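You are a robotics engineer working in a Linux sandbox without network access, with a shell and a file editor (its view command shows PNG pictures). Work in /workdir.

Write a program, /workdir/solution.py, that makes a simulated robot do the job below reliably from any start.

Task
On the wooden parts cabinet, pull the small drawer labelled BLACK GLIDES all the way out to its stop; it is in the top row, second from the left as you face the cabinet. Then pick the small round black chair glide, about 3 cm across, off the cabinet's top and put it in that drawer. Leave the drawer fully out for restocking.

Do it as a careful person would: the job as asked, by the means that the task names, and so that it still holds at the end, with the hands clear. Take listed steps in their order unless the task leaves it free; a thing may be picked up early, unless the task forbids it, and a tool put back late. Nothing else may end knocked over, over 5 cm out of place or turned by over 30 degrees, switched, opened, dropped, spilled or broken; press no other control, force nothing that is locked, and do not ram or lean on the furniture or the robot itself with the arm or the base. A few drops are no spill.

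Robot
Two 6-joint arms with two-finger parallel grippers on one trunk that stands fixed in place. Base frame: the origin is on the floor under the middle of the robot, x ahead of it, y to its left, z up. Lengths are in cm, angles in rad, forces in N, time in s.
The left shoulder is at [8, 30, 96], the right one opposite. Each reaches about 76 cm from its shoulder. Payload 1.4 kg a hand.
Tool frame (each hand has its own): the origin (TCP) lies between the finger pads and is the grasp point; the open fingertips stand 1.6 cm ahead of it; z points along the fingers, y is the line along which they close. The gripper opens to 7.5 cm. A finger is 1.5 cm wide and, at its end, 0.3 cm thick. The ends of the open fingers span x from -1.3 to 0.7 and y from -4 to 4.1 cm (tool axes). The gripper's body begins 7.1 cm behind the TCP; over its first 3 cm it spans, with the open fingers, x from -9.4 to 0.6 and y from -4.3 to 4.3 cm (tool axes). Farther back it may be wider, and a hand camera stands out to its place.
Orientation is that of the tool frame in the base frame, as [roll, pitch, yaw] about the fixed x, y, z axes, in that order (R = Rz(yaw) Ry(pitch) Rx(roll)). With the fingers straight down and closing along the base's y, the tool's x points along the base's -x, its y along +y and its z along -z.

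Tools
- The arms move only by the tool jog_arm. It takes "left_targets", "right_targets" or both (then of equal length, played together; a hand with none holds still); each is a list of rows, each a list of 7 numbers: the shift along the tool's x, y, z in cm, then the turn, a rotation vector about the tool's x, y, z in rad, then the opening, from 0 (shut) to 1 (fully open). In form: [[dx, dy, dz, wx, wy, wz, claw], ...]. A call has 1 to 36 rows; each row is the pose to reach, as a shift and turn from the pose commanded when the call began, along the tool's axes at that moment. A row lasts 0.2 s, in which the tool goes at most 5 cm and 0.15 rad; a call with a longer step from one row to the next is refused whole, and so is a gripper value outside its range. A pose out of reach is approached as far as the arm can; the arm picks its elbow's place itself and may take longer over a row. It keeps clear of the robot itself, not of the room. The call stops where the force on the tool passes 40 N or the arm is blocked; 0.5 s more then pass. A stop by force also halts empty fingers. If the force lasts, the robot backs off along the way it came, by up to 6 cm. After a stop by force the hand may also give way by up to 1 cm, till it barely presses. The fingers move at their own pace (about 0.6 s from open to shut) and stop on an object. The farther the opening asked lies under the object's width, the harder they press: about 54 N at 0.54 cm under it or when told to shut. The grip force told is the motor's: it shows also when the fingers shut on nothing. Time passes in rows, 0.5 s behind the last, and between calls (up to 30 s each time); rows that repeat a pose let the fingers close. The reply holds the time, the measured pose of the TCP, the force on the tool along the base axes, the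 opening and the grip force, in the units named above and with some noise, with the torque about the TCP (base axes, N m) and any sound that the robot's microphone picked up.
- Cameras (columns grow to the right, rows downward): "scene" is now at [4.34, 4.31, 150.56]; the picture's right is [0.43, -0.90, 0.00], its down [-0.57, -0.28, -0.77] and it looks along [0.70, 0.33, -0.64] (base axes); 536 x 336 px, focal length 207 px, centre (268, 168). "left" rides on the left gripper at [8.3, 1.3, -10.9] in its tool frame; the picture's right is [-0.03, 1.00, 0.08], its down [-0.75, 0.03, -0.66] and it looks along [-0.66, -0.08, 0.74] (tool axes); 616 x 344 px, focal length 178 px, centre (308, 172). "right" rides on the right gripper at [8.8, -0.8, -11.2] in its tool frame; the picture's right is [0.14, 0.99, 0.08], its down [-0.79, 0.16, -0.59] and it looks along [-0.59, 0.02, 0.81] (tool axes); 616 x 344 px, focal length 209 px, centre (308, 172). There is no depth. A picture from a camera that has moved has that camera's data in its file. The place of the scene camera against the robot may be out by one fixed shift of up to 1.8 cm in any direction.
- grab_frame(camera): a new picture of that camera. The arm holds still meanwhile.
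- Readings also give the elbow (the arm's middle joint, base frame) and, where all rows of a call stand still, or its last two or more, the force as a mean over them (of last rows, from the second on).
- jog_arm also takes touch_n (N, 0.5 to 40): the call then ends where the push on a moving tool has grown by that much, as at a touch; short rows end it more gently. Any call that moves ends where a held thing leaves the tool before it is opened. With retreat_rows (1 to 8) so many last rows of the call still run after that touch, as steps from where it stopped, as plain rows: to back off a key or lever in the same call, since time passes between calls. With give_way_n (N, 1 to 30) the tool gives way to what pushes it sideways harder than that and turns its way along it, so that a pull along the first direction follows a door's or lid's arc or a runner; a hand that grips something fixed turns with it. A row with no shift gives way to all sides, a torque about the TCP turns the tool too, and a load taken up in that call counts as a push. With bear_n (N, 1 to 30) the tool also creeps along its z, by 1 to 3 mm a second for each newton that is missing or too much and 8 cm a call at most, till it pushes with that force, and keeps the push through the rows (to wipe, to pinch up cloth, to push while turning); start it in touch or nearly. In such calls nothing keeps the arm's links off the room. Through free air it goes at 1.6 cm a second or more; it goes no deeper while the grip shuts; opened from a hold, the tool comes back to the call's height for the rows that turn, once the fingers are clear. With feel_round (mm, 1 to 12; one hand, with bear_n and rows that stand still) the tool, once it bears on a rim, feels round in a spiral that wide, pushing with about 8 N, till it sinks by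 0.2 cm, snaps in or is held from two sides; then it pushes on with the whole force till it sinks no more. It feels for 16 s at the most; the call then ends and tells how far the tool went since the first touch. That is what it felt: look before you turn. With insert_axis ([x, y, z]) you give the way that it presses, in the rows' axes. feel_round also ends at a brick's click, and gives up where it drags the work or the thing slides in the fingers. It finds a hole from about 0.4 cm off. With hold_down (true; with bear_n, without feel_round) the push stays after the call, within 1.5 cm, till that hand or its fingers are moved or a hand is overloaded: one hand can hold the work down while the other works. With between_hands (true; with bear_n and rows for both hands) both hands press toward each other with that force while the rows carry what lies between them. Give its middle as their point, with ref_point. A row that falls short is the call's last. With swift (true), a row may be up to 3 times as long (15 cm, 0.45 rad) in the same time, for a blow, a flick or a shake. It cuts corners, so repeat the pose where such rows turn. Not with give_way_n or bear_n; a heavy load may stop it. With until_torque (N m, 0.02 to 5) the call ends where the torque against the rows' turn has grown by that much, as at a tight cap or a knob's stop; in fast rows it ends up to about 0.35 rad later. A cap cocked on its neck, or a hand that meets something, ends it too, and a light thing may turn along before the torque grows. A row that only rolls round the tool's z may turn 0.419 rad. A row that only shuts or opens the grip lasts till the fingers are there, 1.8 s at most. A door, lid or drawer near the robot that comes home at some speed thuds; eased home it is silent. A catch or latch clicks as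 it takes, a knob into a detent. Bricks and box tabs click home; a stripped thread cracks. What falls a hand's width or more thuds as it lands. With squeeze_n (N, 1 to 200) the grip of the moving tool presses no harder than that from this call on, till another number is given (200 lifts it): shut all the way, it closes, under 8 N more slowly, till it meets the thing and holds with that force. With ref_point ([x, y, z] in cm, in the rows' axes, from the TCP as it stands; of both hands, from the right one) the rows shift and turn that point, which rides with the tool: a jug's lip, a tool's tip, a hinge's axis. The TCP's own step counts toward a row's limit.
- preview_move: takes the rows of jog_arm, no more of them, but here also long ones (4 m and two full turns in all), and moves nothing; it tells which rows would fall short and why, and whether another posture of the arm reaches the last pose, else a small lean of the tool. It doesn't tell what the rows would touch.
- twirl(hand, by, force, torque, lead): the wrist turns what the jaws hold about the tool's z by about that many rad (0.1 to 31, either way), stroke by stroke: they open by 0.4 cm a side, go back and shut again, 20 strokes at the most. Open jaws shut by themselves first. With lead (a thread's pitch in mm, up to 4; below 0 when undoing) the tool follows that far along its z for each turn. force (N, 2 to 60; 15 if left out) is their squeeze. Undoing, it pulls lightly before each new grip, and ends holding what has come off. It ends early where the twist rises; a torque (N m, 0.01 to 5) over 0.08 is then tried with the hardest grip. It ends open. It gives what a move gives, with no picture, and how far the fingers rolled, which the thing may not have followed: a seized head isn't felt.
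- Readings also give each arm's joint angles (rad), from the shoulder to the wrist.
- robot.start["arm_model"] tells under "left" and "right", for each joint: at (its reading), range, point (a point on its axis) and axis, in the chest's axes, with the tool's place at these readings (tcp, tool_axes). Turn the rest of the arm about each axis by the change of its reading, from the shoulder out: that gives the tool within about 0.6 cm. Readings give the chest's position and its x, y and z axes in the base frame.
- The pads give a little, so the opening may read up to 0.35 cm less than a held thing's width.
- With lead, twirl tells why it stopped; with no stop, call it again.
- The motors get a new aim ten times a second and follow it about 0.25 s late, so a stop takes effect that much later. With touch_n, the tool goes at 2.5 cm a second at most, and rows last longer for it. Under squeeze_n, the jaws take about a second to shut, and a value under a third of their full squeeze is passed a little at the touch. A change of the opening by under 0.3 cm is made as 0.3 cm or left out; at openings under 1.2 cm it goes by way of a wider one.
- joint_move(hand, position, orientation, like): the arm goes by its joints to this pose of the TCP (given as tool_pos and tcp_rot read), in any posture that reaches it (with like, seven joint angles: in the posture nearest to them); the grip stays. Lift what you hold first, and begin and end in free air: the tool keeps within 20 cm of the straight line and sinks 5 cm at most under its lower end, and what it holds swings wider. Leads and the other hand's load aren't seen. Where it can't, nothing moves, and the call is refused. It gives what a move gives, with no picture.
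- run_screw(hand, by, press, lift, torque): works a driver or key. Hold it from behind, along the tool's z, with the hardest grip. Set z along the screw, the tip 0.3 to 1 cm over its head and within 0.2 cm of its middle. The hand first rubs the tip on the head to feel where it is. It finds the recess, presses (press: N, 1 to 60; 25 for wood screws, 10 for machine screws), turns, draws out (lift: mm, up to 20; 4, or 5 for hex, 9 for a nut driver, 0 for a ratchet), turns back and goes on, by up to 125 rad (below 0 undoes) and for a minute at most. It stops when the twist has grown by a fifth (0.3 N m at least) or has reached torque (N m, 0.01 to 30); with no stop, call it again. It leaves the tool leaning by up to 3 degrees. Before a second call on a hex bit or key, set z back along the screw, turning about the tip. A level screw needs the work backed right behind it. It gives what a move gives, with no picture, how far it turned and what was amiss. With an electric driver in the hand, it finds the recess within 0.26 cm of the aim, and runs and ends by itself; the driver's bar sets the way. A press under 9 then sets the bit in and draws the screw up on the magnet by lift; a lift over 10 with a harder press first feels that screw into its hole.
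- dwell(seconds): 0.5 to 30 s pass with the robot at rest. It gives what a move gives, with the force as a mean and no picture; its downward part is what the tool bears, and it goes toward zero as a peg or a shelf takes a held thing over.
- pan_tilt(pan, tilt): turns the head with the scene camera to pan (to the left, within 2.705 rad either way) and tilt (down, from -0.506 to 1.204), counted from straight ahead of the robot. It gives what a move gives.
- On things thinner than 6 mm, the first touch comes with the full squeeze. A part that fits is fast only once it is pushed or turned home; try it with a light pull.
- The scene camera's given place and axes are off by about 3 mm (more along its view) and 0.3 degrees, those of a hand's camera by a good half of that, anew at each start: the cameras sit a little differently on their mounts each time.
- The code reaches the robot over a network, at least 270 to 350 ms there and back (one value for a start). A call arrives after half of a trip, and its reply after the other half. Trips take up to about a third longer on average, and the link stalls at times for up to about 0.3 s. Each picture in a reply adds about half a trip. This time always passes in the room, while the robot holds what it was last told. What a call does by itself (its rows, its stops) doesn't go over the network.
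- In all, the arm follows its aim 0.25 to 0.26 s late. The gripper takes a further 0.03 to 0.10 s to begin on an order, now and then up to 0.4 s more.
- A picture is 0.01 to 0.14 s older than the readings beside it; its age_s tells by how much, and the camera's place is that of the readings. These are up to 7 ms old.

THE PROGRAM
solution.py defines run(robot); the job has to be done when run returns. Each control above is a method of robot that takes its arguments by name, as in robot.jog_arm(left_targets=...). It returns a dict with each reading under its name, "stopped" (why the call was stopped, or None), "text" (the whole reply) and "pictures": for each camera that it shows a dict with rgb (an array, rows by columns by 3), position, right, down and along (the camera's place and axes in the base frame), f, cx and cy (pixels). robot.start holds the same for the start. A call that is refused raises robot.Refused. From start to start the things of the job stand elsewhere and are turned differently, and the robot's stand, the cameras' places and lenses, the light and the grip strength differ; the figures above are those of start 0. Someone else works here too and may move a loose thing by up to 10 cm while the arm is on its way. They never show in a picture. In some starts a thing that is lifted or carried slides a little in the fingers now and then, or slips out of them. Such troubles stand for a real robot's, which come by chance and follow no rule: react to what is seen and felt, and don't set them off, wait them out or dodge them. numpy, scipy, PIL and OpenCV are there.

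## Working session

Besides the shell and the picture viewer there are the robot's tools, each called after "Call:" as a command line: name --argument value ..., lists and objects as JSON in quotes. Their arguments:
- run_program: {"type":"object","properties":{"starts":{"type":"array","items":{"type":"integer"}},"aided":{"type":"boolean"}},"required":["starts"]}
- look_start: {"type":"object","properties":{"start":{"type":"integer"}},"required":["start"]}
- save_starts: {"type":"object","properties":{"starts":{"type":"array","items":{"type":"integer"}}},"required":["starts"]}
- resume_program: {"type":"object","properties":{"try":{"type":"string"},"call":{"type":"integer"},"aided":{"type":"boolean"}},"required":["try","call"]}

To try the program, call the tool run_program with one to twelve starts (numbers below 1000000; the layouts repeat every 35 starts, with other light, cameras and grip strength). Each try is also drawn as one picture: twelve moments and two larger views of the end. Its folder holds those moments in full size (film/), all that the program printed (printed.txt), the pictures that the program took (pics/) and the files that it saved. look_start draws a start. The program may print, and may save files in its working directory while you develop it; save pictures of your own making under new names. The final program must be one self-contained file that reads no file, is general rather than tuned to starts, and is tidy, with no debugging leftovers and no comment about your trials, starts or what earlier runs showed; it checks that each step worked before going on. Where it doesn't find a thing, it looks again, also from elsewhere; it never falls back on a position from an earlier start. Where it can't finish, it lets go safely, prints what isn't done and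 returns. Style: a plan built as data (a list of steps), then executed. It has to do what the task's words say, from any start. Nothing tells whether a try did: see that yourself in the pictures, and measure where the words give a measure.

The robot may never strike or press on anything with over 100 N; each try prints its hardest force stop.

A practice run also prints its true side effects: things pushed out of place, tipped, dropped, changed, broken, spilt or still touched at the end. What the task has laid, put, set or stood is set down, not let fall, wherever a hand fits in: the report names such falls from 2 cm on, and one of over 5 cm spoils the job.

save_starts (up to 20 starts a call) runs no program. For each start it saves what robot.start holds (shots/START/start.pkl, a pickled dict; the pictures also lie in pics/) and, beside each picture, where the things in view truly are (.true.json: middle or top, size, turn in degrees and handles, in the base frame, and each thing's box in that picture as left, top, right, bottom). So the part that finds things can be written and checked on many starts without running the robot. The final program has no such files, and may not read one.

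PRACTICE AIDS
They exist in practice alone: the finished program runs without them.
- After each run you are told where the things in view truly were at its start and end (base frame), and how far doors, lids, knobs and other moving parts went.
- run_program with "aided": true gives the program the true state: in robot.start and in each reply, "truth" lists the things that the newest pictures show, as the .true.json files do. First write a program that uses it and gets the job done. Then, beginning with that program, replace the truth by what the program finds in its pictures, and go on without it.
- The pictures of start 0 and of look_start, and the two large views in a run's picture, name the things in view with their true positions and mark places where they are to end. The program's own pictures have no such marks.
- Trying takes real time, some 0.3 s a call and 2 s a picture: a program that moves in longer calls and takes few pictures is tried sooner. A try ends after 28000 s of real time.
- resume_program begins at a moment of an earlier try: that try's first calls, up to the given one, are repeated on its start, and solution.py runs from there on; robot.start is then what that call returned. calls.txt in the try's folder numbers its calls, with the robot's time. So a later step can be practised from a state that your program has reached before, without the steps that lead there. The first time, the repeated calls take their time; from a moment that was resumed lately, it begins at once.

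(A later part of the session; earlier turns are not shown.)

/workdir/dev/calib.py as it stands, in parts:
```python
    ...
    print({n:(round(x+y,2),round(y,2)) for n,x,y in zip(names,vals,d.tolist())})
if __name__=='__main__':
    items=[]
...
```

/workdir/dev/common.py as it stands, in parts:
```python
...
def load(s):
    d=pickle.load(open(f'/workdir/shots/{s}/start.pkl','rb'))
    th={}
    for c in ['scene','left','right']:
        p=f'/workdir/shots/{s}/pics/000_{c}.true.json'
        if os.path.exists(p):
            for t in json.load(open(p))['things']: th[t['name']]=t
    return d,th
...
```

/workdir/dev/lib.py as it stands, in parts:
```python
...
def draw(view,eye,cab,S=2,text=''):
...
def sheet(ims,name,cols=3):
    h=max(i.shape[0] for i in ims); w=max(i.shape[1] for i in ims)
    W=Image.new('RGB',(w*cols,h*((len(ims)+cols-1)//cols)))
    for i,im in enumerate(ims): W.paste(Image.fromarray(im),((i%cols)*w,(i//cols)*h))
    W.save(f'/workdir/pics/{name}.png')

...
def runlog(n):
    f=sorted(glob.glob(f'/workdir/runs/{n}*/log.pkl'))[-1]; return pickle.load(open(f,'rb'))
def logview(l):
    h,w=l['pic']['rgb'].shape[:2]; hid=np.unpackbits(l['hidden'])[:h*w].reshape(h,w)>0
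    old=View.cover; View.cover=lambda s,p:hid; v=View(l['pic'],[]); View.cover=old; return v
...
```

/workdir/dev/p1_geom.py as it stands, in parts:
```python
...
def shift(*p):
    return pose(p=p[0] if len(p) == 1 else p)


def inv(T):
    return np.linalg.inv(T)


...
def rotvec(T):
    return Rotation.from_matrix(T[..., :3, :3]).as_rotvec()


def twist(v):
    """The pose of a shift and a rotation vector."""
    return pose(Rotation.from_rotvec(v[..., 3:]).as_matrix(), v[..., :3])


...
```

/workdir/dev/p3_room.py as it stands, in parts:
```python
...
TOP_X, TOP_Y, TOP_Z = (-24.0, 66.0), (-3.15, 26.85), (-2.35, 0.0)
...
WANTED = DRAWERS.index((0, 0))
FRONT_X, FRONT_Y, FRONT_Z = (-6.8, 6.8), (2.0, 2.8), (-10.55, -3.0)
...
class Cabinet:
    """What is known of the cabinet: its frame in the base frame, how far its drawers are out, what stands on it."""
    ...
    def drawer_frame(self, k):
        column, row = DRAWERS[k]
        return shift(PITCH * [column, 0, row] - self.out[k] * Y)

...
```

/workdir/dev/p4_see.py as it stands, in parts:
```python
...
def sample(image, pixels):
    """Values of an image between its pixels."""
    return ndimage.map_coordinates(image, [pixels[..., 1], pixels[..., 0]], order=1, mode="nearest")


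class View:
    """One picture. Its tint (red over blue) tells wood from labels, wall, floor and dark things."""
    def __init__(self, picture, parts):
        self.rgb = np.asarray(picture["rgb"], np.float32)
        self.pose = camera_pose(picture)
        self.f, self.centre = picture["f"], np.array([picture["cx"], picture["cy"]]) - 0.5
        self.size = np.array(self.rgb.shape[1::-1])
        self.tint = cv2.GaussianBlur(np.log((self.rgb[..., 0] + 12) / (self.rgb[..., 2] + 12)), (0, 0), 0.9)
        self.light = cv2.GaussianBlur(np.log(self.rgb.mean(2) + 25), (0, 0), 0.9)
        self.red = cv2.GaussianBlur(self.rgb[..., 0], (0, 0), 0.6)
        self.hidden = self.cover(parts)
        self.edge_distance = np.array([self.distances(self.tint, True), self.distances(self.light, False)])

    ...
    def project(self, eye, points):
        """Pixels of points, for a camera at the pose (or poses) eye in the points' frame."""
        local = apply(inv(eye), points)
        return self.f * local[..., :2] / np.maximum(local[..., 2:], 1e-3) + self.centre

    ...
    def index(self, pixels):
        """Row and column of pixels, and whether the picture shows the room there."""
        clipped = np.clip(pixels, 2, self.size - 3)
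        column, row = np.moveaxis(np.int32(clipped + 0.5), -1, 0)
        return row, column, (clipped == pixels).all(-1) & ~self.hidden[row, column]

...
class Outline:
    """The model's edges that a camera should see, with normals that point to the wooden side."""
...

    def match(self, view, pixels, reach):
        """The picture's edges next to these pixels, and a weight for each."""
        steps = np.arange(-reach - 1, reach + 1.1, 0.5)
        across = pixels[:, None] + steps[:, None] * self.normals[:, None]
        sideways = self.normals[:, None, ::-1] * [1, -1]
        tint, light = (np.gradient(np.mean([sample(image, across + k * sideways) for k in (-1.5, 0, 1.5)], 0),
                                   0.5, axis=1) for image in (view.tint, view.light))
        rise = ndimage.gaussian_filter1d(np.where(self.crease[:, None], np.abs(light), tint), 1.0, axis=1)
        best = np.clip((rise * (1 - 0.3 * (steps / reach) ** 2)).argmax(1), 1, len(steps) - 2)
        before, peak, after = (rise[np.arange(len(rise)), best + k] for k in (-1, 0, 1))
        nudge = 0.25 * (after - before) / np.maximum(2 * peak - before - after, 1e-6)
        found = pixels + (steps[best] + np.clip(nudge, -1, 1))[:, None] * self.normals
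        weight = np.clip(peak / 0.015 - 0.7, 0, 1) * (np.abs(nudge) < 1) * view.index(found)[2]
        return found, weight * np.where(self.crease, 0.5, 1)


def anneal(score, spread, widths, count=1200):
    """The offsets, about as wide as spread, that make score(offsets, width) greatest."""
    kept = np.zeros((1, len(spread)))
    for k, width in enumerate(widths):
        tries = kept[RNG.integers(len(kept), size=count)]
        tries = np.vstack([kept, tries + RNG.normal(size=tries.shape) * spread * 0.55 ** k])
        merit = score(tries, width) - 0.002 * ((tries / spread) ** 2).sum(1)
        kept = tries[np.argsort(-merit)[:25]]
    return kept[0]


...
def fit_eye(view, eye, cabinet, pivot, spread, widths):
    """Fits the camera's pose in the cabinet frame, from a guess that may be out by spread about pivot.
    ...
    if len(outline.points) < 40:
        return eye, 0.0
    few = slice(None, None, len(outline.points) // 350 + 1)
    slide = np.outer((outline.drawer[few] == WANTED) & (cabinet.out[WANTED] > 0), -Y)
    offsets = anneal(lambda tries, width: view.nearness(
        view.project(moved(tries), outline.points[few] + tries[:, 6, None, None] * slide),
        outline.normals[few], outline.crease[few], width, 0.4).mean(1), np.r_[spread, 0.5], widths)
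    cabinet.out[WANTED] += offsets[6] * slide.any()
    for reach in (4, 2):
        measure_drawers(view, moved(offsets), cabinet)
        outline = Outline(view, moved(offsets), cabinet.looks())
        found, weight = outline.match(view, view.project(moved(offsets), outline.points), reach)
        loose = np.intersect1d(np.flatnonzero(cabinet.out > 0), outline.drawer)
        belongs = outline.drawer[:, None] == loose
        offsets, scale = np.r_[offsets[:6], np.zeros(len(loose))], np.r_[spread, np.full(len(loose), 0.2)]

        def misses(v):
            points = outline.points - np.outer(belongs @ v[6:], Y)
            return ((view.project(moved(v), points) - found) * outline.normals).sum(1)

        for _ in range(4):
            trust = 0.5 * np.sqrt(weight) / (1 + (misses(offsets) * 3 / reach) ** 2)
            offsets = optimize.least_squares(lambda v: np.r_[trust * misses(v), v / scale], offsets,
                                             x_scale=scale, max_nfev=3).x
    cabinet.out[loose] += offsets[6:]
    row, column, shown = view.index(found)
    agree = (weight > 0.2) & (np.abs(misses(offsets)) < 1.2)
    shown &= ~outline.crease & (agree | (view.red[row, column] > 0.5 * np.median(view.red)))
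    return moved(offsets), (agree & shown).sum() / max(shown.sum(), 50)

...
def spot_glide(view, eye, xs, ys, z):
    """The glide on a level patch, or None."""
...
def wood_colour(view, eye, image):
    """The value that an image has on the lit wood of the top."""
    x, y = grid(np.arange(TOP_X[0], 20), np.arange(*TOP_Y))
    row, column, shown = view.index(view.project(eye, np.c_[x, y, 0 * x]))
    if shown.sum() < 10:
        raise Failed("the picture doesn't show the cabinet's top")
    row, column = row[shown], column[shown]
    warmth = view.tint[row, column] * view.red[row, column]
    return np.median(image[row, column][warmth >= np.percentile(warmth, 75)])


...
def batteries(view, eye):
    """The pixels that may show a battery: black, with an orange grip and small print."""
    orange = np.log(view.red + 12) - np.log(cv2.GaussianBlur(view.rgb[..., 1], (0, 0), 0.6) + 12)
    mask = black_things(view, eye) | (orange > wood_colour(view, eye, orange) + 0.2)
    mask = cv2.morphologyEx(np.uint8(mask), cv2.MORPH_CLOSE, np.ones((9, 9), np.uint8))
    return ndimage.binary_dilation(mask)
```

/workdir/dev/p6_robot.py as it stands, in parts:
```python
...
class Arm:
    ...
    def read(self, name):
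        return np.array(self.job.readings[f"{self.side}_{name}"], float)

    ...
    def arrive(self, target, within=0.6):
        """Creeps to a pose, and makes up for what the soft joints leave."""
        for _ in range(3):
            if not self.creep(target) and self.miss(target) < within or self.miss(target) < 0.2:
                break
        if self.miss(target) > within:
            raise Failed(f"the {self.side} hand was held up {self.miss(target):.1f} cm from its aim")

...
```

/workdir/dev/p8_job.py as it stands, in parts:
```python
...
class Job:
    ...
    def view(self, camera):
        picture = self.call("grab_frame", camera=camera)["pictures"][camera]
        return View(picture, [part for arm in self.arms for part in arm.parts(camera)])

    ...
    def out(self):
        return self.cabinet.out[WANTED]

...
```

View /workdir/pics/a.png

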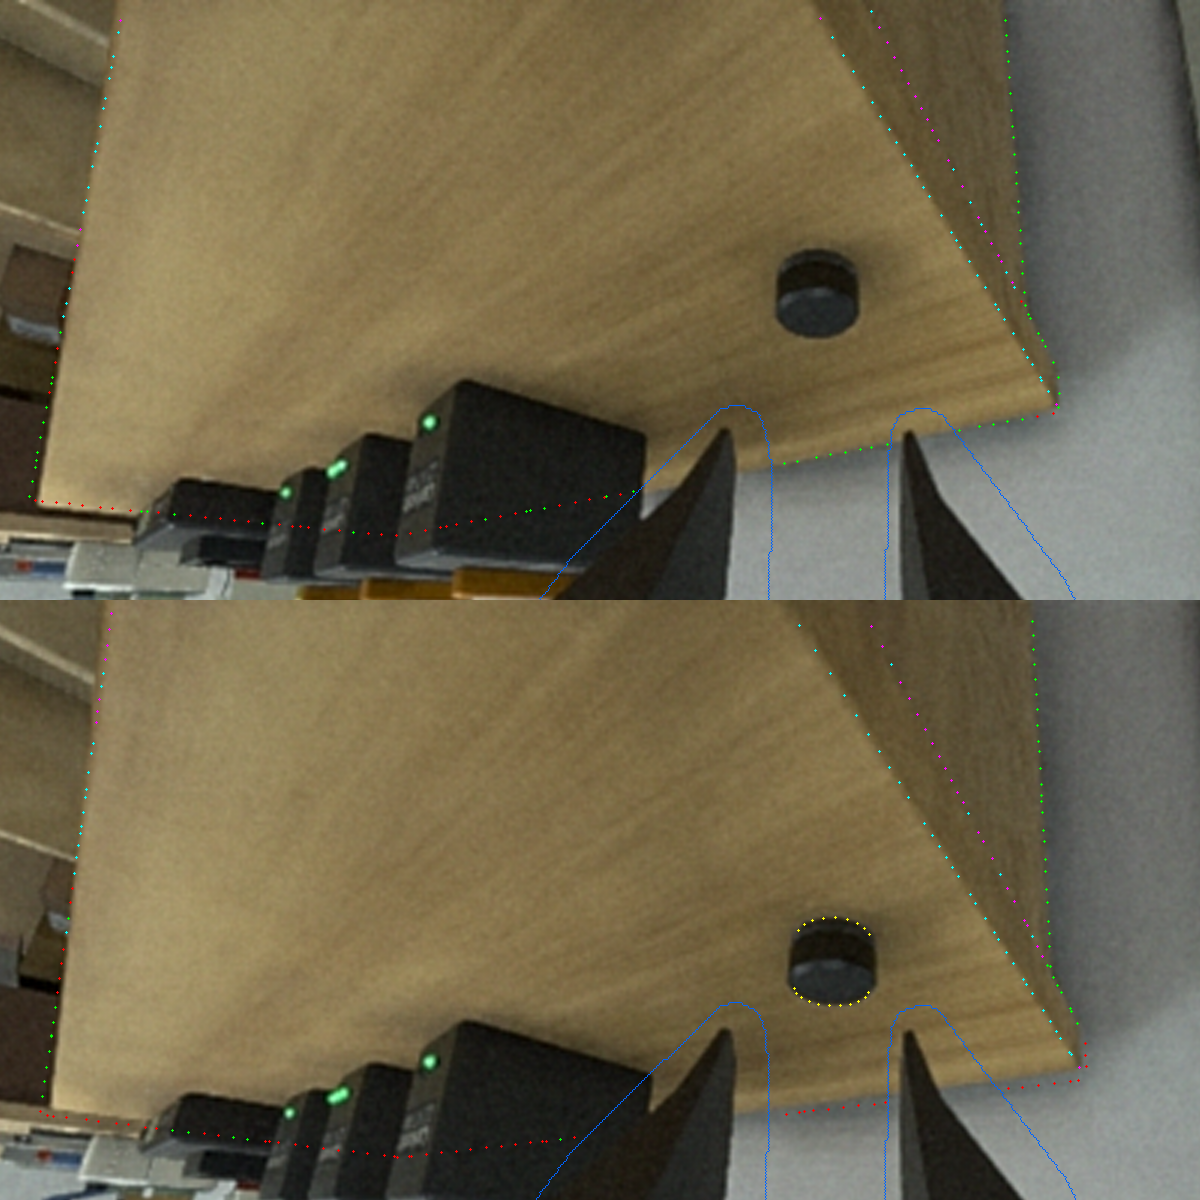

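```bash
cd /workdir/dev && cat > t21.py <<'E'
from lib import *
st,L=runlog('010')
old=Cabinet.looks
def looks(s):
    b=old(s); b.outlined[1]=False; return b
ims=[]
for i in (12,16,18,19,22):
    l=L[i]; v=logview(l)
    for name,f in (('full',old),('nobody',looks)):
        Cabinet.looks=f
        cab=Cabinet(l['frame']); cab.out=l['out0'].copy(); cab.out[WANTED]=16.4
        p,sp,w=l['args']; sp=np.repeat([1.0,0.04],3)
        e,q=fit_eye(v,l['eye0'],cab,p,sp,(10,7,5,3,2,2))
        T=e@inv(l['camera']); T0=l['eye']@inv(l['camera'])
        g=spot_glide(v,e,(-23,-16),(7,15),0)
        print(i,name,round(q,2),(T[:3,3]-T0[:3,3]).round(2),np.degrees(rotvec(T@inv(T0))).round(1),g and (g.place.round(2),round(g.radius,2)))
    Cabinet.looks=old
    if i in (16,18): ims.append(draw(v,e,cab,3)[0:600,100:1300])
sheet(ims,'a',1)
E
python3 t21.py
```

```text
12 full 0.59 [-0.16  0.16  0.44] [-1.1  0.3 -0. ] (array([-19.66,  10.3 ,   0.  ]), np.float64(1.18))
12 nobody 0.93 [-0.14  0.18  0.55] [-1.2  0.9 -0. ] (array([-19.64,  10.42,   0.  ]), np.float64(1.19))
16 full 0.84 [-0.09  0.11  0.22] [-0.7 -0.1 -0. ] (array([-19.65,  10.26,   0.  ]), np.float64(1.17))
16 nobody 0.87 [-0.01  0.11  0.36] [-0.5  1.2 -0.1] (array([-19.63,  10.43,   0.  ]), np.float64(1.18))
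18 full 0.77 [ 0.09 -0.21 -0.09] [ 2.1  0.1 -0. ] (array([-20. ,   9.1,   0. ]), np.float64(1.03))
18 nobody 0.8 [-0.17 -0.02  0.44] [0.5 0.6 0. ] (array([-19.76,   9.99,   0.  ]), np.float64(1.15))
19 full 0.81 [-0.01  0.    0.01] [ 0. -0. -0.] (array([-19.89,   9.54,   0.  ]), np.float64(1.08))
19 nobody 0.81 [-0.21  0.11  0.32] [-0.7  0.8 -0.1] (array([-19.73,  10.21,   0.  ]), np.float64(1.16))
22 full 0.65 [-0.12  0.13  0.39] [-1.2  0.2  0.2] (array([-18.64,  12.2 ,   0.  ]), np.float64(1.21))
22 nobody 0.9 [-0.09  0.16  0.31] [-1.   0.3  0.6] (array([-18.74,  12.16,   0.  ]), np.float64(1.17))
```

View /workdir/pics/a.png

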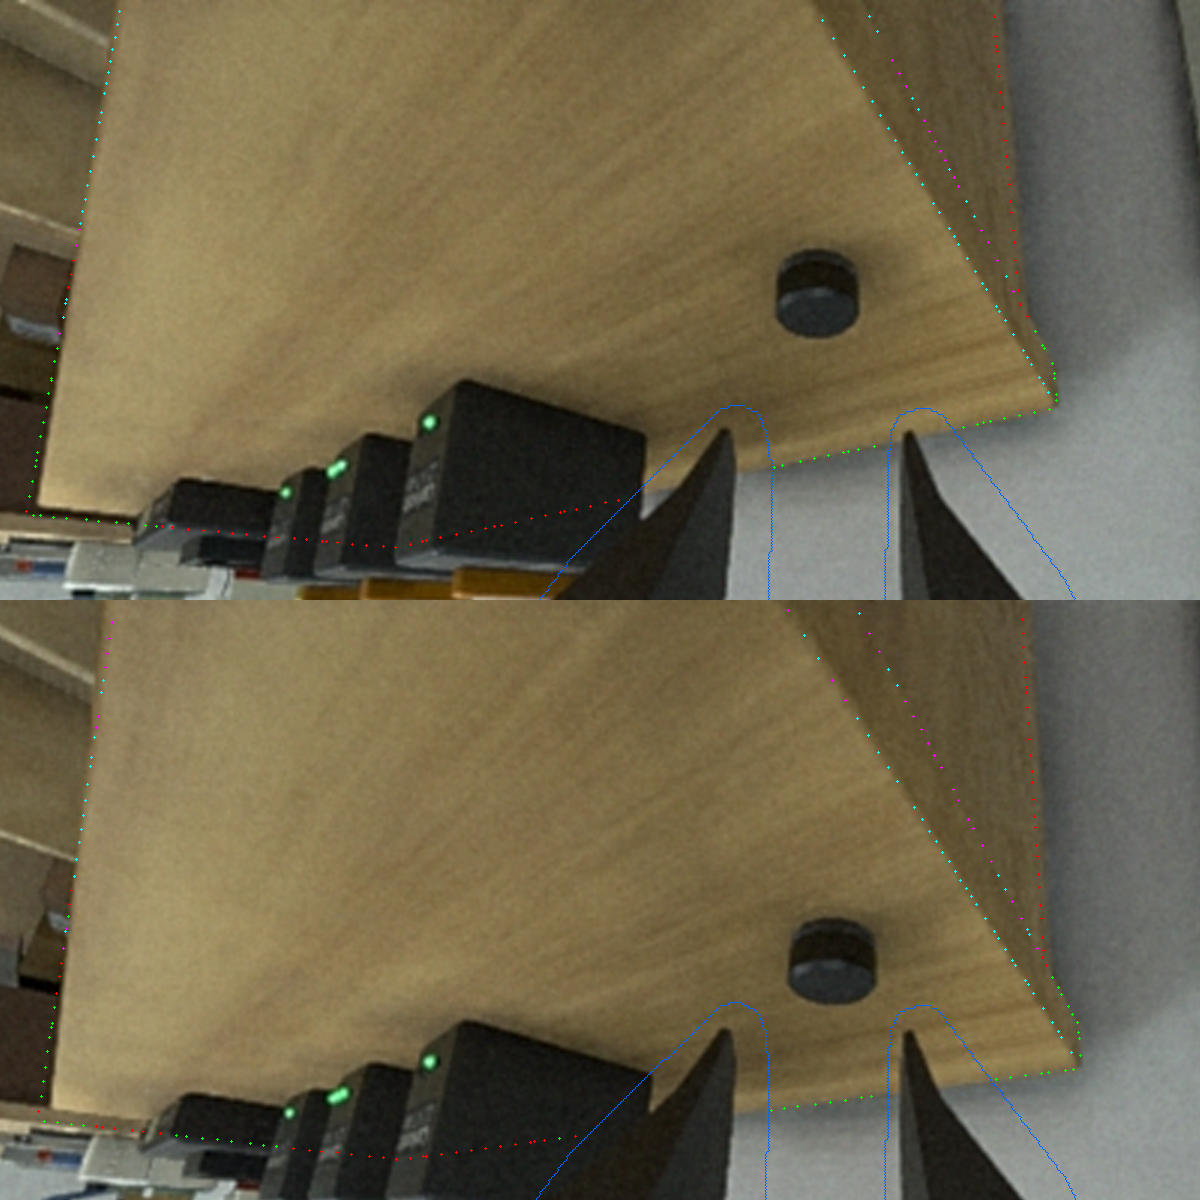

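```bash
cd /workdir/dev && cat > t22.py <<'E'
from lib import *
st,L=runlog('010')
np.set_printoptions(linewidth=200,precision=2,suppress=True)
v=logview(L[18])
for y,x in ((150,53),(135,55),(20,68)):
    r=v.rgb[y-1:y+2,x-8:x+8].mean(0); print(r.T.round()); print(v.tint[y,x-8:x+8])
# chromatic aberration: scale of R and B against G
def ca(v):
    out=[]
    hp=lambda a:cv2.GaussianBlur(a,(0,0),.8)-cv2.GaussianBlur(a,(0,0),2.5)
    g=hp(np.sqrt(v.rgb[...,1]))
    for c in (0,2):
        a=hp(np.sqrt(v.rgb[...,c])); gy,gx=np.gradient((a+g)/2); yy,xx=np.indices(g.shape); d=gx*(xx-v.centre[0])+gy*(yy-v.centre[1])
        k=np.linalg.lstsq(np.c_[d.ravel(),gx.ravel(),gy.ravel(),g.ravel()],(a-g).ravel(),rcond=None)[0]; out.append((k*[300,1,1,1]).round(2).tolist())
    return out
for i in (0,3,16,18): print(i,L[i]['side'],ca(logview(L[i])))
for s in range(0,12,2):
    d,_=load(s)
    for c in ('left','right'): print(s,c,round(d['pictures'][c]['f']),ca(View(d['pictures'][c],[])))
E
python3 t22.py
```

```text
[[ 51.  52.  56.  51.  48.  48.  76. 140. 173. 170. 166. 168. 166. 164. 167. 167.]
 [ 41.  40.  44.  42.  38.  38.  63. 126. 157. 154. 153. 153. 150. 148. 152. 151.]
 [ 30.  29.  34.  29.  28.  23.  41.  94. 119. 113. 110. 111. 108. 109. 112. 109.]]
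[0.42 0.41 0.41 0.42 0.45 0.49 0.47 0.4  0.36 0.37 0.38 0.38 0.38 0.38 0.38 0.39]
[[ 51.  49.  52.  55.  54.  50.  88. 152. 170. 164. 161. 162. 163. 163. 166. 162.]
 [ 40.  40.  41.  43.  41.  37.  73. 137. 152. 150. 145. 145. 147. 146. 149. 148.]
 [ 28.  27.  30.  33.  31.  21.  47. 103. 115. 107. 104. 105. 107. 105. 107. 107.]]
[0.44 0.44 0.43 0.43 0.48 0.54 0.5  0.41 0.37 0.39 0.4  0.4  0.39 0.4  0.39 0.38]
[[ 98.  95.  94.  94.  94.  99. 112. 125. 133. 141. 146. 149. 146. 143. 138. 137.]
 [ 89.  86.  85.  86.  83.  83.  95. 108. 116. 123. 128. 132. 129. 126. 122. 119.]
 [ 63.  62.  60.  60.  57.  54.  63.  71.  79.  86.  92.  95.  91.  90.  87.  85.]]
[0.38 0.38 0.39 0.4  0.45 0.49 0.5  0.49 0.47 0.44 0.42 0.42 0.42 0.42 0.42 0.43]
0 left [[-0.01, -0.0, -0.01, 0.01], [0.02, 0.01, -0.02, 0.01]]
3 left [[-0.02, -0.0, 0.01, -0.05], [0.02, 0.0, -0.02, 0.09]]
16 left [[-0.02, -0.01, 0.01, -0.06], [0.0, 0.0, 0.01, 0.05]]
18 left [[-0.01, -0.01, 0.01, -0.05], [-0.0, 0.0, 0.01, 0.05]]
0 left 178 [[-0.01, -0.0, 0.0, -0.02], [-0.01, 0.01, -0.01, 0.03]]
0 right 209 [[-0.0, 0.0, 0.0, -0.05], [-0.0, -0.01, -0.02, 0.07]]
2 left 211 [[0.04, -0.0, -0.01, -0.01], [-0.05, 0.01, 0.0, 0.0]]
2 right 177 [[-0.0, -0.0, 0.0, -0.06], [-0.0, 0.0, -0.0, 0.05]]
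4 left 173 [[0.02, -0.0, 0.01, -0.02], [-0.01, 0.01, -0.02, 0.03]]
4 right 173 [[-0.0, 0.0, -0.0, -0.04], [-0.01, 0.01, -0.01, 0.07]]
6 left 207 [[-0.01, 0.01, 0.01, -0.05], [0.01, -0.01, -0.01, 0.07]]
6 right 191 [[0.02, 0.0, 0.02, -0.06], [-0.02, 0.0, -0.01, 0.1]]
8 left 209 [[-0.01, -0.0, 0.01, -0.03], [-0.01, 0.0, 0.0, 0.05]]
8 right 198 [[-0.03, -0.0, 0.01, -0.06], [0.02, 0.0, -0.02, 0.15]]
10 left 171 [[0.04, -0.01, -0.0, -0.01], [-0.05, 0.0, -0.0, 0.02]]
10 right 186 [[-0.01, 0.0, -0.0, -0.07], [0.0, -0.01, 0.0, 0.08]]
```

```bash
cd /workdir/dev && python3 - <<'E'
s=open('p4_see.py').read()
a=s.index("    def match(self, view, pixels, reach):"); b=s.index("def anneal")
s=s[:a]+'''    def match(self, view, pixels, reach):
        """The picture's edges next to these pixels, and a weight for each. A step toward the wood's tint counts most."""
        steps = np.arange(-reach - 1, reach + 1.1, 0.5)
        across = pixels[:, None] + steps[:, None] * self.normals[:, None]
        normals = self.normals[:, None]

        def profile(image, ahead=0.0):
            return np.mean([sample(image, across + ahead * normals + k * normals[..., ::-1] * [1, -1])
                            for k in (-1.5, 0, 1.5)], 0)

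        colours = np.array([profile(channel) for channel in view.channels])
        rise = np.linalg.norm(ndimage.gaussian_filter1d(colours, 1.0, axis=2, order=1, mode="nearest"), axis=0)
        rise /= colours.mean((0, 2))[:, None] + 20
        warmer = np.clip((profile(view.tint, 3) - profile(view.tint, -3)) / 0.12, -1, 1)
        fitting = np.where(self.crease[:, None], 0.5 - 0.2 * np.abs(warmer), 0.4 + 0.6 * warmer)
        peaks = (rise[:, 1:-1] >= np.maximum(rise[:, :-2], rise[:, 2:])) * (np.sqrt(rise) * fitting)[:, 1:-1]
        each, best = np.arange(len(rise)), 1 + (peaks * (1 - 0.3 * (steps[1:-1] / reach) ** 2)).argmax(1)
        before, peak, after = (rise[each, best + k] for k in (-1, 0, 1))
        nudge = 0.25 * (after - before) / np.maximum(2 * peak - before - after, 1e-6)
        found = pixels + (steps[best] + np.clip(nudge, -1, 1))[:, None] * self.normals
        weight = np.clip(peak / 0.015 - 0.7, 0, 1) * fitting[each, best] * (peaks.max(1) > 0)
        return found, weight * view.index(found)[2]


'''+s[b:]
s=s.replace("        self.red = cv2.GaussianBlur(self.rgb[..., 0], (0, 0), 0.6)\n","        self.channels = self.red, self.green, _ = cv2.split(cv2.GaussianBlur(self.rgb, (0, 0), 0.6))\n")
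s=s.replace("np.log(cv2.GaussianBlur(view.rgb[..., 1], (0, 0), 0.6) + 12)","np.log(view.green + 12)")
open('p4_see.py','w').write(s)
E
python3 t21.py
```

```text
12 full 0.76 [-0.26  0.31  0.58] [-1.6  0.  -0.4] (array([-19.61,  10.56,   0.  ]), np.float64(1.2))
12 nobody 0.81 [-0.17  0.28  0.66] [-1.5  1.  -0.4] (array([-19.58,  10.6 ,   0.  ]), np.float64(1.21))
16 full 0.83 [-0.15  0.28  0.43] [-0.9  0.4 -0.5] (array([-19.59,  10.6 ,   0.  ]), np.float64(1.2))
16 nobody 0.89 [-0.05  0.2   0.43] [-0.6  1.3 -0.5] (array([-19.61,  10.58,   0.  ]), np.float64(1.19))
18 full 0.71 [-0.   -0.06  0.11] [ 1.6  0.3 -0.5] (array([-19.88,   9.53,   0.  ]), np.float64(1.07))
18 nobody 0.78 [-0.19  0.03  0.5 ] [ 0.3  0.8 -0.2] (array([-19.74,  10.09,   0.  ]), np.float64(1.16))
19 full 0.84 [-0.21  0.15  0.31] [-0.8 -0.  -0.4] (array([-19.69,  10.25,   0.  ]), np.float64(1.17))
19 nobody 0.84 [-0.19  0.07  0.31] [-0.5  0.6  0.2] (array([-19.72,  10.15,   0.  ]), np.float64(1.15))
22 full 0.75 [-0.08  0.18  0.32] [-0.9  0.4  0.1] (array([-18.67,  12.19,   0.  ]), np.float64(1.2))
22 nobody 0.95 [-0.09  0.28  0.41] [-1.2  0.5  0.5] (array([-18.71,  12.36,   0.  ]), np.float64(1.18))
```

View /workdir/pics/a.png

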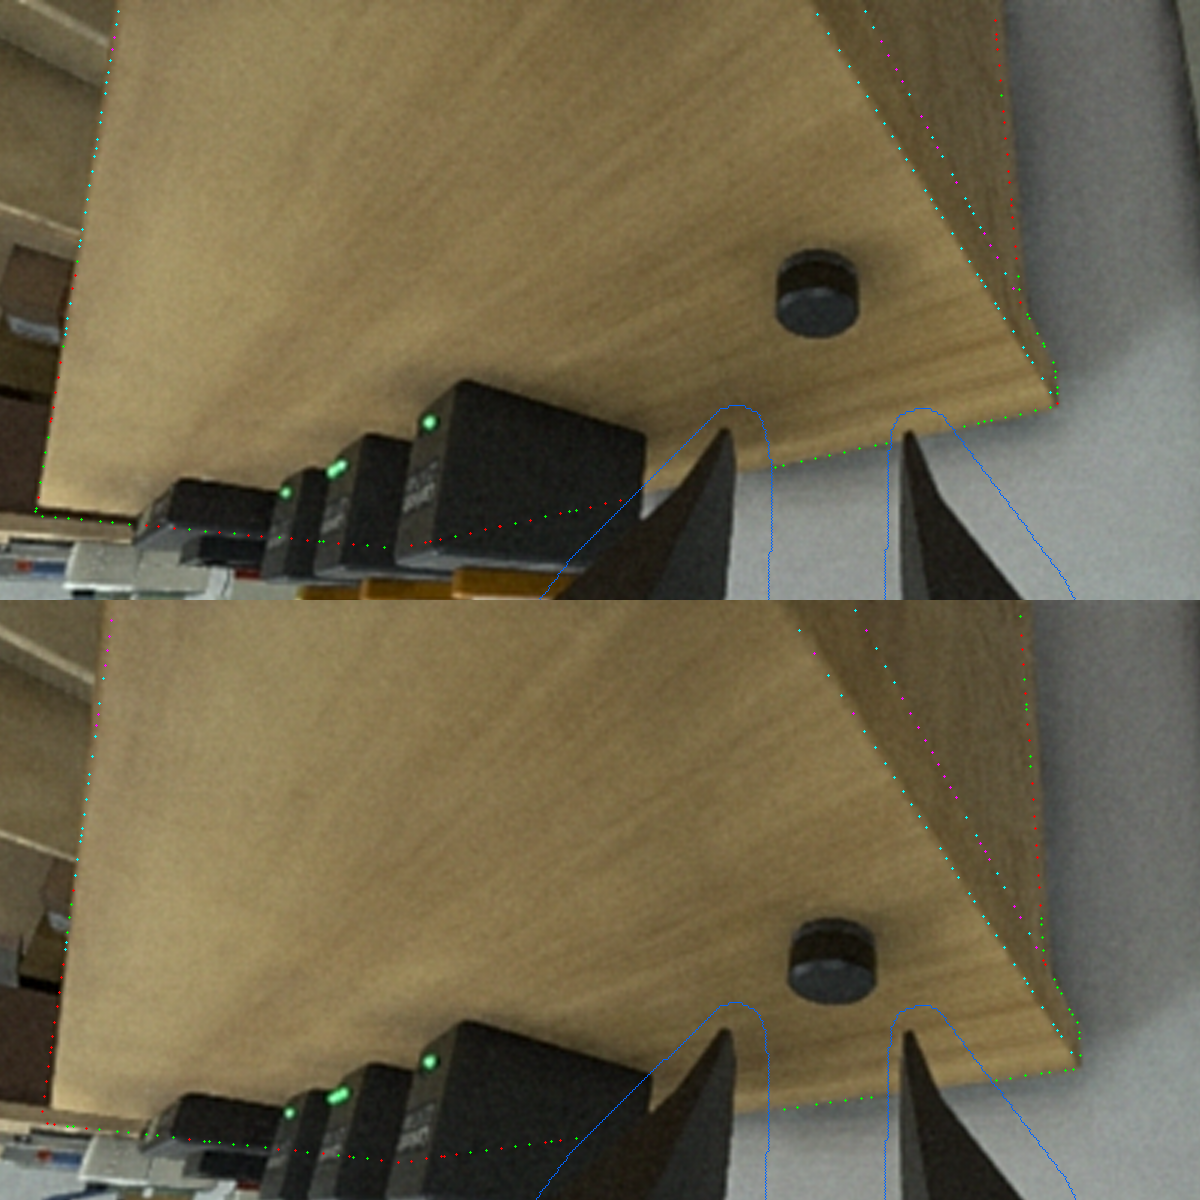

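```bash
cd /workdir/dev && python3 - <<'E'
s=open('p4_see.py').read()
s=s.replace("warmer = np.clip((profile(view.tint, 3) - profile(view.tint, -3)) / 0.12, -1, 1)","warmer = np.clip((profile(view.warmth, 2.5) - profile(view.warmth, -2.5)) / 0.2, -1, 1)")
s=s.replace("self.channels = self.red, self.green, _ = cv2.split(cv2.GaussianBlur(self.rgb, (0, 0), 0.6))\n","self.channels = self.red, self.green, blue = cv2.split(cv2.GaussianBlur(self.rgb, (0, 0), 0.6))\n        self.warmth = self.tint + (self.red - blue) / 150\n")
s=s.replace("    for reach in (4, 2):","    for reach in (5, 3, 2):")
s=s.replace("""        for _ in range(4):
            trust = 0.5 * np.sqrt(weight) / (1 + (misses(offsets) * 3 / reach) ** 2)""","""        for _ in range(3):
            trust = 0.5 * np.sqrt(weight) / (1 + (misses(offsets) / (reach - 1)) ** 2)""")
s=s.replace("""    warmth = view.tint[row, column] * view.red[row, column]
""","""    warmth = view.warmth[row, column]
""")
open('p4_see.py','w').write(s)
E
sed -i "s/(('full',old),('nobody',looks))/(('nobody',looks),('full',old))/" t21.py; python3 t21.py
```

```text
12 nobody 0.91 [-0.16  0.27  0.63] [-1.4  1.  -0.4] (array([-19.6 ,  10.58,   0.  ]), np.float64(1.2))
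12 full 0.87 [-0.03  0.1   0.18] [-0.2  0.5 -0.3] (array([-19.76,  10.02,   0.  ]), np.float64(1.13))
16 nobody 0.88 [-0.03  0.17  0.37] [-0.4  1.3 -0.5] (array([-19.64,  10.5 ,   0.  ]), np.float64(1.18))
16 full 0.87 [0.02 0.09 0.13] [ 0.1  0.7 -0.4] (array([-19.71,  10.2 ,   0.  ]), np.float64(1.15))
18 nobody 0.86 [-0.24  0.14  0.56] [ 0.2  1.  -0.5] (array([-19.73,  10.28,   0.  ]), np.float64(1.18))
18 full 0.81 [ 0.05 -0.09  0.04] [ 1.8  0.5 -0.5] (array([-19.93,   9.39,   0.  ]), np.float64(1.06))
19 nobody 0.95 [-0.28  0.18  0.42] [-0.9  0.7 -0.5] (array([-19.67,  10.43,   0.  ]), np.float64(1.19))
19 full 0.81 [-0.12  0.09  0.2 ] [-0.3  0.3 -0.4] (array([-19.76,   9.97,   0.  ]), np.float64(1.13))
22 nobody 0.96 [-0.08  0.29  0.35] [-1.1  0.5  0.5] (array([-18.72,  12.33,   0.  ]), np.float64(1.18))
22 full 0.87 [-0.03  0.34  0.13] [-0.6  0.2 -0. ] (array([-18.76,  12.14,   0.  ]), np.float64(1.17))
```

View /workdir/pics/a.png

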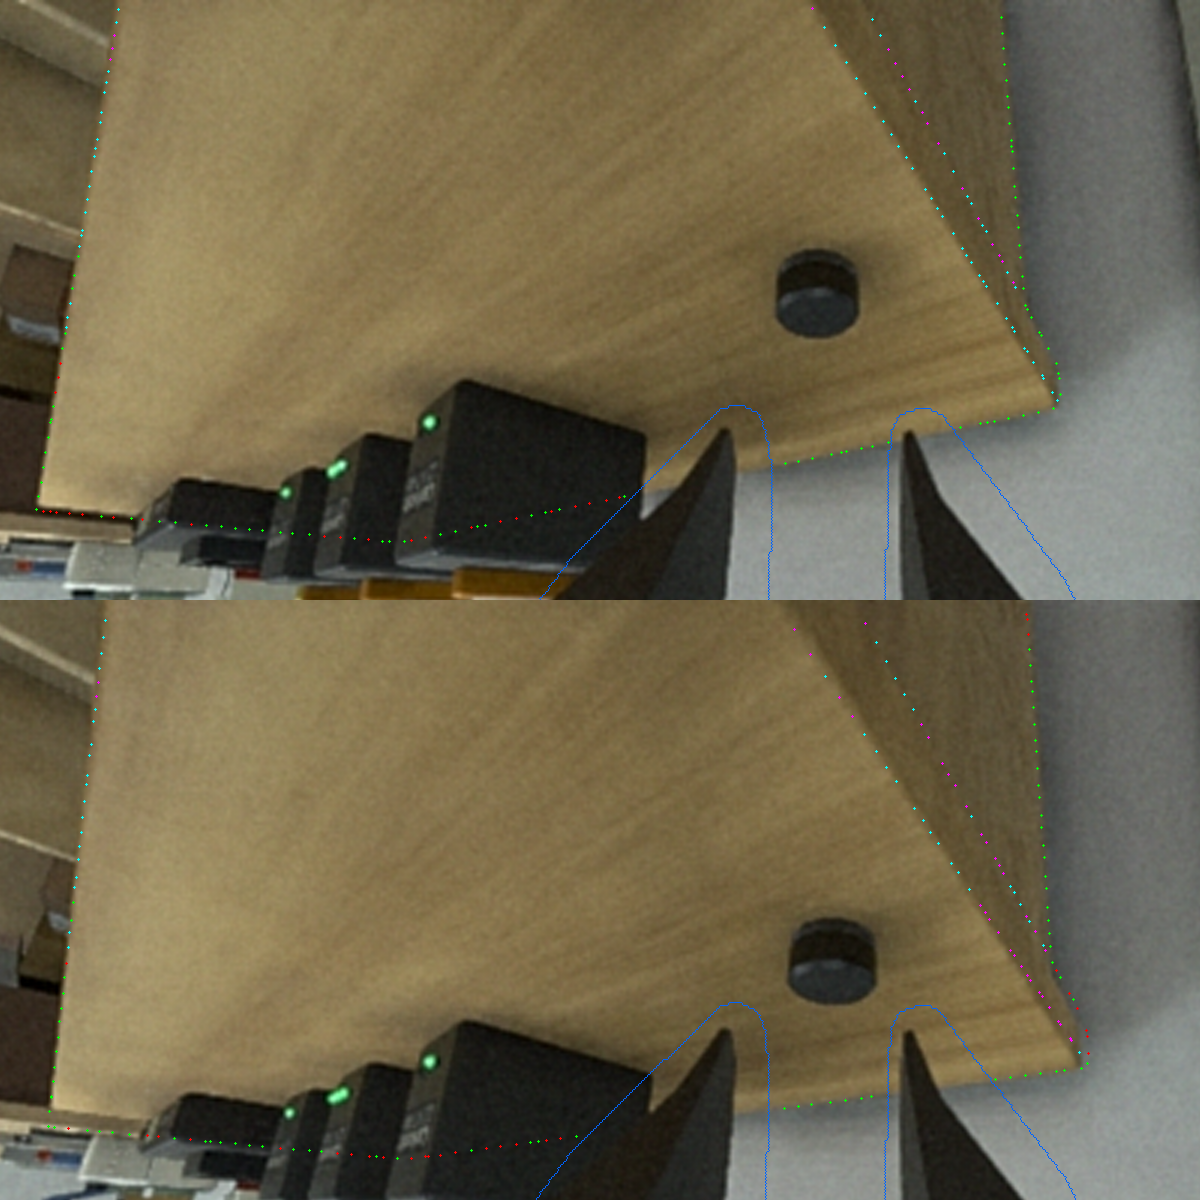

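```bash
cd /workdir/dev && ls ../runs; nproc; cat > bundle.py <<'E'
from lib import *
import lib
from multiprocessing import Pool
NAMES=[('TOP_X',0),('TOP_X',1),('TOP_Y',0),('TOP_Y',1),('TOP_Z',0),('BODY_X',0),('BODY_X',1),('BODY_Y',0),('BODY_Y',1),('LABEL_X',0),('LABEL_X',1),('LABEL_Z',0),('LABEL_Z',1),('FRONT_X',0),('FRONT_X',1),('FRONT_Y',1),('FRONT_Z',0),('FRONT_Z',1)]
def one(l):
    v=logview(l); cab=Cabinet(l['frame']); cab.out=l['out'].copy(); p,sp,w=l['args']
    e,q=fit_eye(v,l['eye'],cab,p,np.repeat([.5,.02],3),(3,2,2))
    if q<.6: return
    o=Outline(v,e,cab.looks()); P=o.points; px=v.project(e,P); f,w=o.match(v,px,3); r=((px-f)*o.normals).sum(1)
    n=lambda px2:((px2-px)*o.normals).sum(1)
    Jp=np.array([n(v.project(shift(p)@twist(1e-4*np.eye(6)[k])@shift(-p)@e,P))/1e-4 for k in range(6)]).T
    D=np.array([n(v.project(e,P+1e-4*a))/1e-4 for a in np.eye(3)]).T
    loose=np.intersect1d(np.flatnonzero(cab.out>0),o.drawer); Jp=np.c_[Jp,(o.drawer[:,None]==loose)*D[:,1:2]]
    loc=P-np.array([cab.drawer_frame(k)[:3,3] if k>=0 else np.zeros(3) for k in o.drawer])
    lab=(o.drawer>=0)&(np.abs(loc[:,1]-FRONT_Y[0]+.01)<1e-4); top=(o.drawer<0)&(P[:,2]>TOP_Z[0]-1e-4)
    grp=dict(TOP=top,BODY=(o.drawer<0)&~top,LABEL=lab,FRONT=(o.drawer>=0)&~lab)
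    Jm=np.array([grp[nm[:-2]]*(np.abs(loc[:,'XYZ'.index(nm[-1])]-globals()[nm][k])<1e-4)*D[:,'XYZ'.index(nm[-1])] for nm,k in NAMES]).T
    u=(px-v.centre)/v.f
    back=Jm[:,5]*(P[:,1]>20)
    Jm=np.c_[Jm,back,n(px+(px-v.centre)*(u**2).sum(1)[:,None]*.01),n(px+(px-v.centre)*.01)]
    return r,w,Jp,Jm
if __name__=='__main__':
    LL=[l for r in sys.argv[1:] for l in runlog(r)[1]]
    with Pool(4) as pool: R=[x for x in pool.map(one,LL) if x]
    m=np.zeros(R[0][3].shape[1]); ps=[np.zeros(x[2].shape[1]) for x in R]
    for free in ([.5]*len(NAMES)+[1e-3]*3,[.5]*len(NAMES)+[.5,1e-3,1e-3],[.5]*len(NAMES)+[.5,1,1]):
        for it in range(25):
            H=np.diag(1/np.array(free)**2); g=np.zeros(len(m)); S=[]
            c=np.zeros(len(m)); c[9]=c[10]=100; H=H+np.outer(c,c)
            for (r,w,Jp,Jm),p in zip(R,ps):
                W=.1*w/(1+((r+Jp@p+Jm@m)/1.0)**2); A=np.linalg.inv(Jp.T*W@Jp+np.diag(np.r_[[1]*3,[400]*3,[4]*(Jp.shape[1]-6)])); B=Jp.T*W@Jm; b=Jp.T@(W*r)
                H+=Jm.T*W@Jm-B.T@A@B; g+=Jm.T@(W*r)-B.T@A@b; S.append((A,B,b))
            m=-np.linalg.solve(H,g); ps=[-A@(b+B@m) for A,B,b in S]
        sd=np.sqrt(np.diag(np.linalg.inv(H)))
        print(len(R),'cost',sum((w*np.log(1+(r+Jp@p+Jm@m)**2)).sum() for (r,w,Jp,Jm),p in zip(R,ps)).round(),'was',sum((w*np.log(1+r**2)).sum() for r,w,_,_ in R).round())
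        print('; '.join(f'{nm}{k} {globals()[nm][k]+d:.2f}({d:+.2f}±{s:.2f})' for (nm,k),d,s in zip(NAMES,m,sd)),m[-3:].round(2),sd[-3:].round(2))
E
OMP_NUM_THREADS=1 python3 bundle.py 009 010
```

```text
002_start1
004_start0
004_start7
005_start7
006_start26
008_start23
009_start8
010_start0
2
24 cost 1823.0 was 2068.0
TOP_X0 -24.00(-0.00±0.10); TOP_X1 65.97(-0.03±0.46); TOP_Y0 -3.12(+0.03±0.08); TOP_Y1 26.80(-0.05±0.23); TOP_Z0 -2.36(-0.01±0.04); BODY_X0 -22.74(-0.19±0.10); BODY_X1 64.49(-0.06±0.38); BODY_Y0 2.86(+0.06±0.11); BODY_Y1 27.03(+0.18±0.42); LABEL_X0 -5.52(+0.03±0.02); LABEL_X1 5.52(-0.03±0.02); LABEL_Z0 -6.72(-0.07±0.05); LABEL_Z1 -4.86(-0.06±0.05); FRONT_X0 -6.76(+0.04±0.08); FRONT_X1 6.69(-0.11±0.15); FRONT_Y1 2.77(-0.03±0.10); FRONT_Z0 -10.61(-0.06±0.12); FRONT_Z1 -3.15(-0.15±0.07) [-0. -0. -0.] [0. 0. 0.]
24 cost 1819.0 was 2068.0
TOP_X0 -24.04(-0.04±0.11); TOP_X1 65.96(-0.04±0.46); TOP_Y0 -3.10(+0.05±0.09); TOP_Y1 26.82(-0.03±0.23); TOP_Z0 -2.37(-0.02±0.04); BODY_X0 -22.72(-0.17±0.10); BODY_X1 64.47(-0.08±0.38); BODY_Y0 2.83(+0.03±0.11); BODY_Y1 26.91(+0.06±0.48); LABEL_X0 -5.52(+0.03±0.02); LABEL_X1 5.52(-0.03±0.02); LABEL_Z0 -6.72(-0.07±0.05); LABEL_Z1 -4.87(-0.07±0.05); FRONT_X0 -6.76(+0.04±0.08); FRONT_X1 6.69(-0.11±0.15); FRONT_Y1 2.77(-0.03±0.10); FRONT_Z0 -10.61(-0.06±0.12); FRONT_Z1 -3.15(-0.15±0.07) [-0.1 -0.  -0. ] [0.16 0.   0.  ]
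24 cost 1819.0 was 2068.0
TOP_X0 -24.04(-0.04±0.11); TOP_X1 65.97(-0.03±0.46); TOP_Y0 -3.10(+0.05±0.09); TOP_Y1 26.83(-0.02±0.24); TOP_Z0 -2.37(-0.02±0.04); BODY_X0 -22.72(-0.17±0.10); BODY_X1 64.47(-0.08±0.38); BODY_Y0 2.83(+0.03±0.11); BODY_Y1 26.91(+0.06±0.48); LABEL_X0 -5.52(+0.03±0.02); LABEL_X1 5.52(-0.03±0.02); LABEL_Z0 -6.72(-0.07±0.05); LABEL_Z1 -4.87(-0.07±0.05); FRONT_X0 -6.76(+0.04±0.08); FRONT_X1 6.68(-0.12±0.15); FRONT_Y1 2.77(-0.03±0.10); FRONT_Z0 -10.61(-0.06±0.13); FRONT_Z1 -3.15(-0.15±0.07) [-0.11 -0.04 -0.04] [0.16 0.13 0.26]
```

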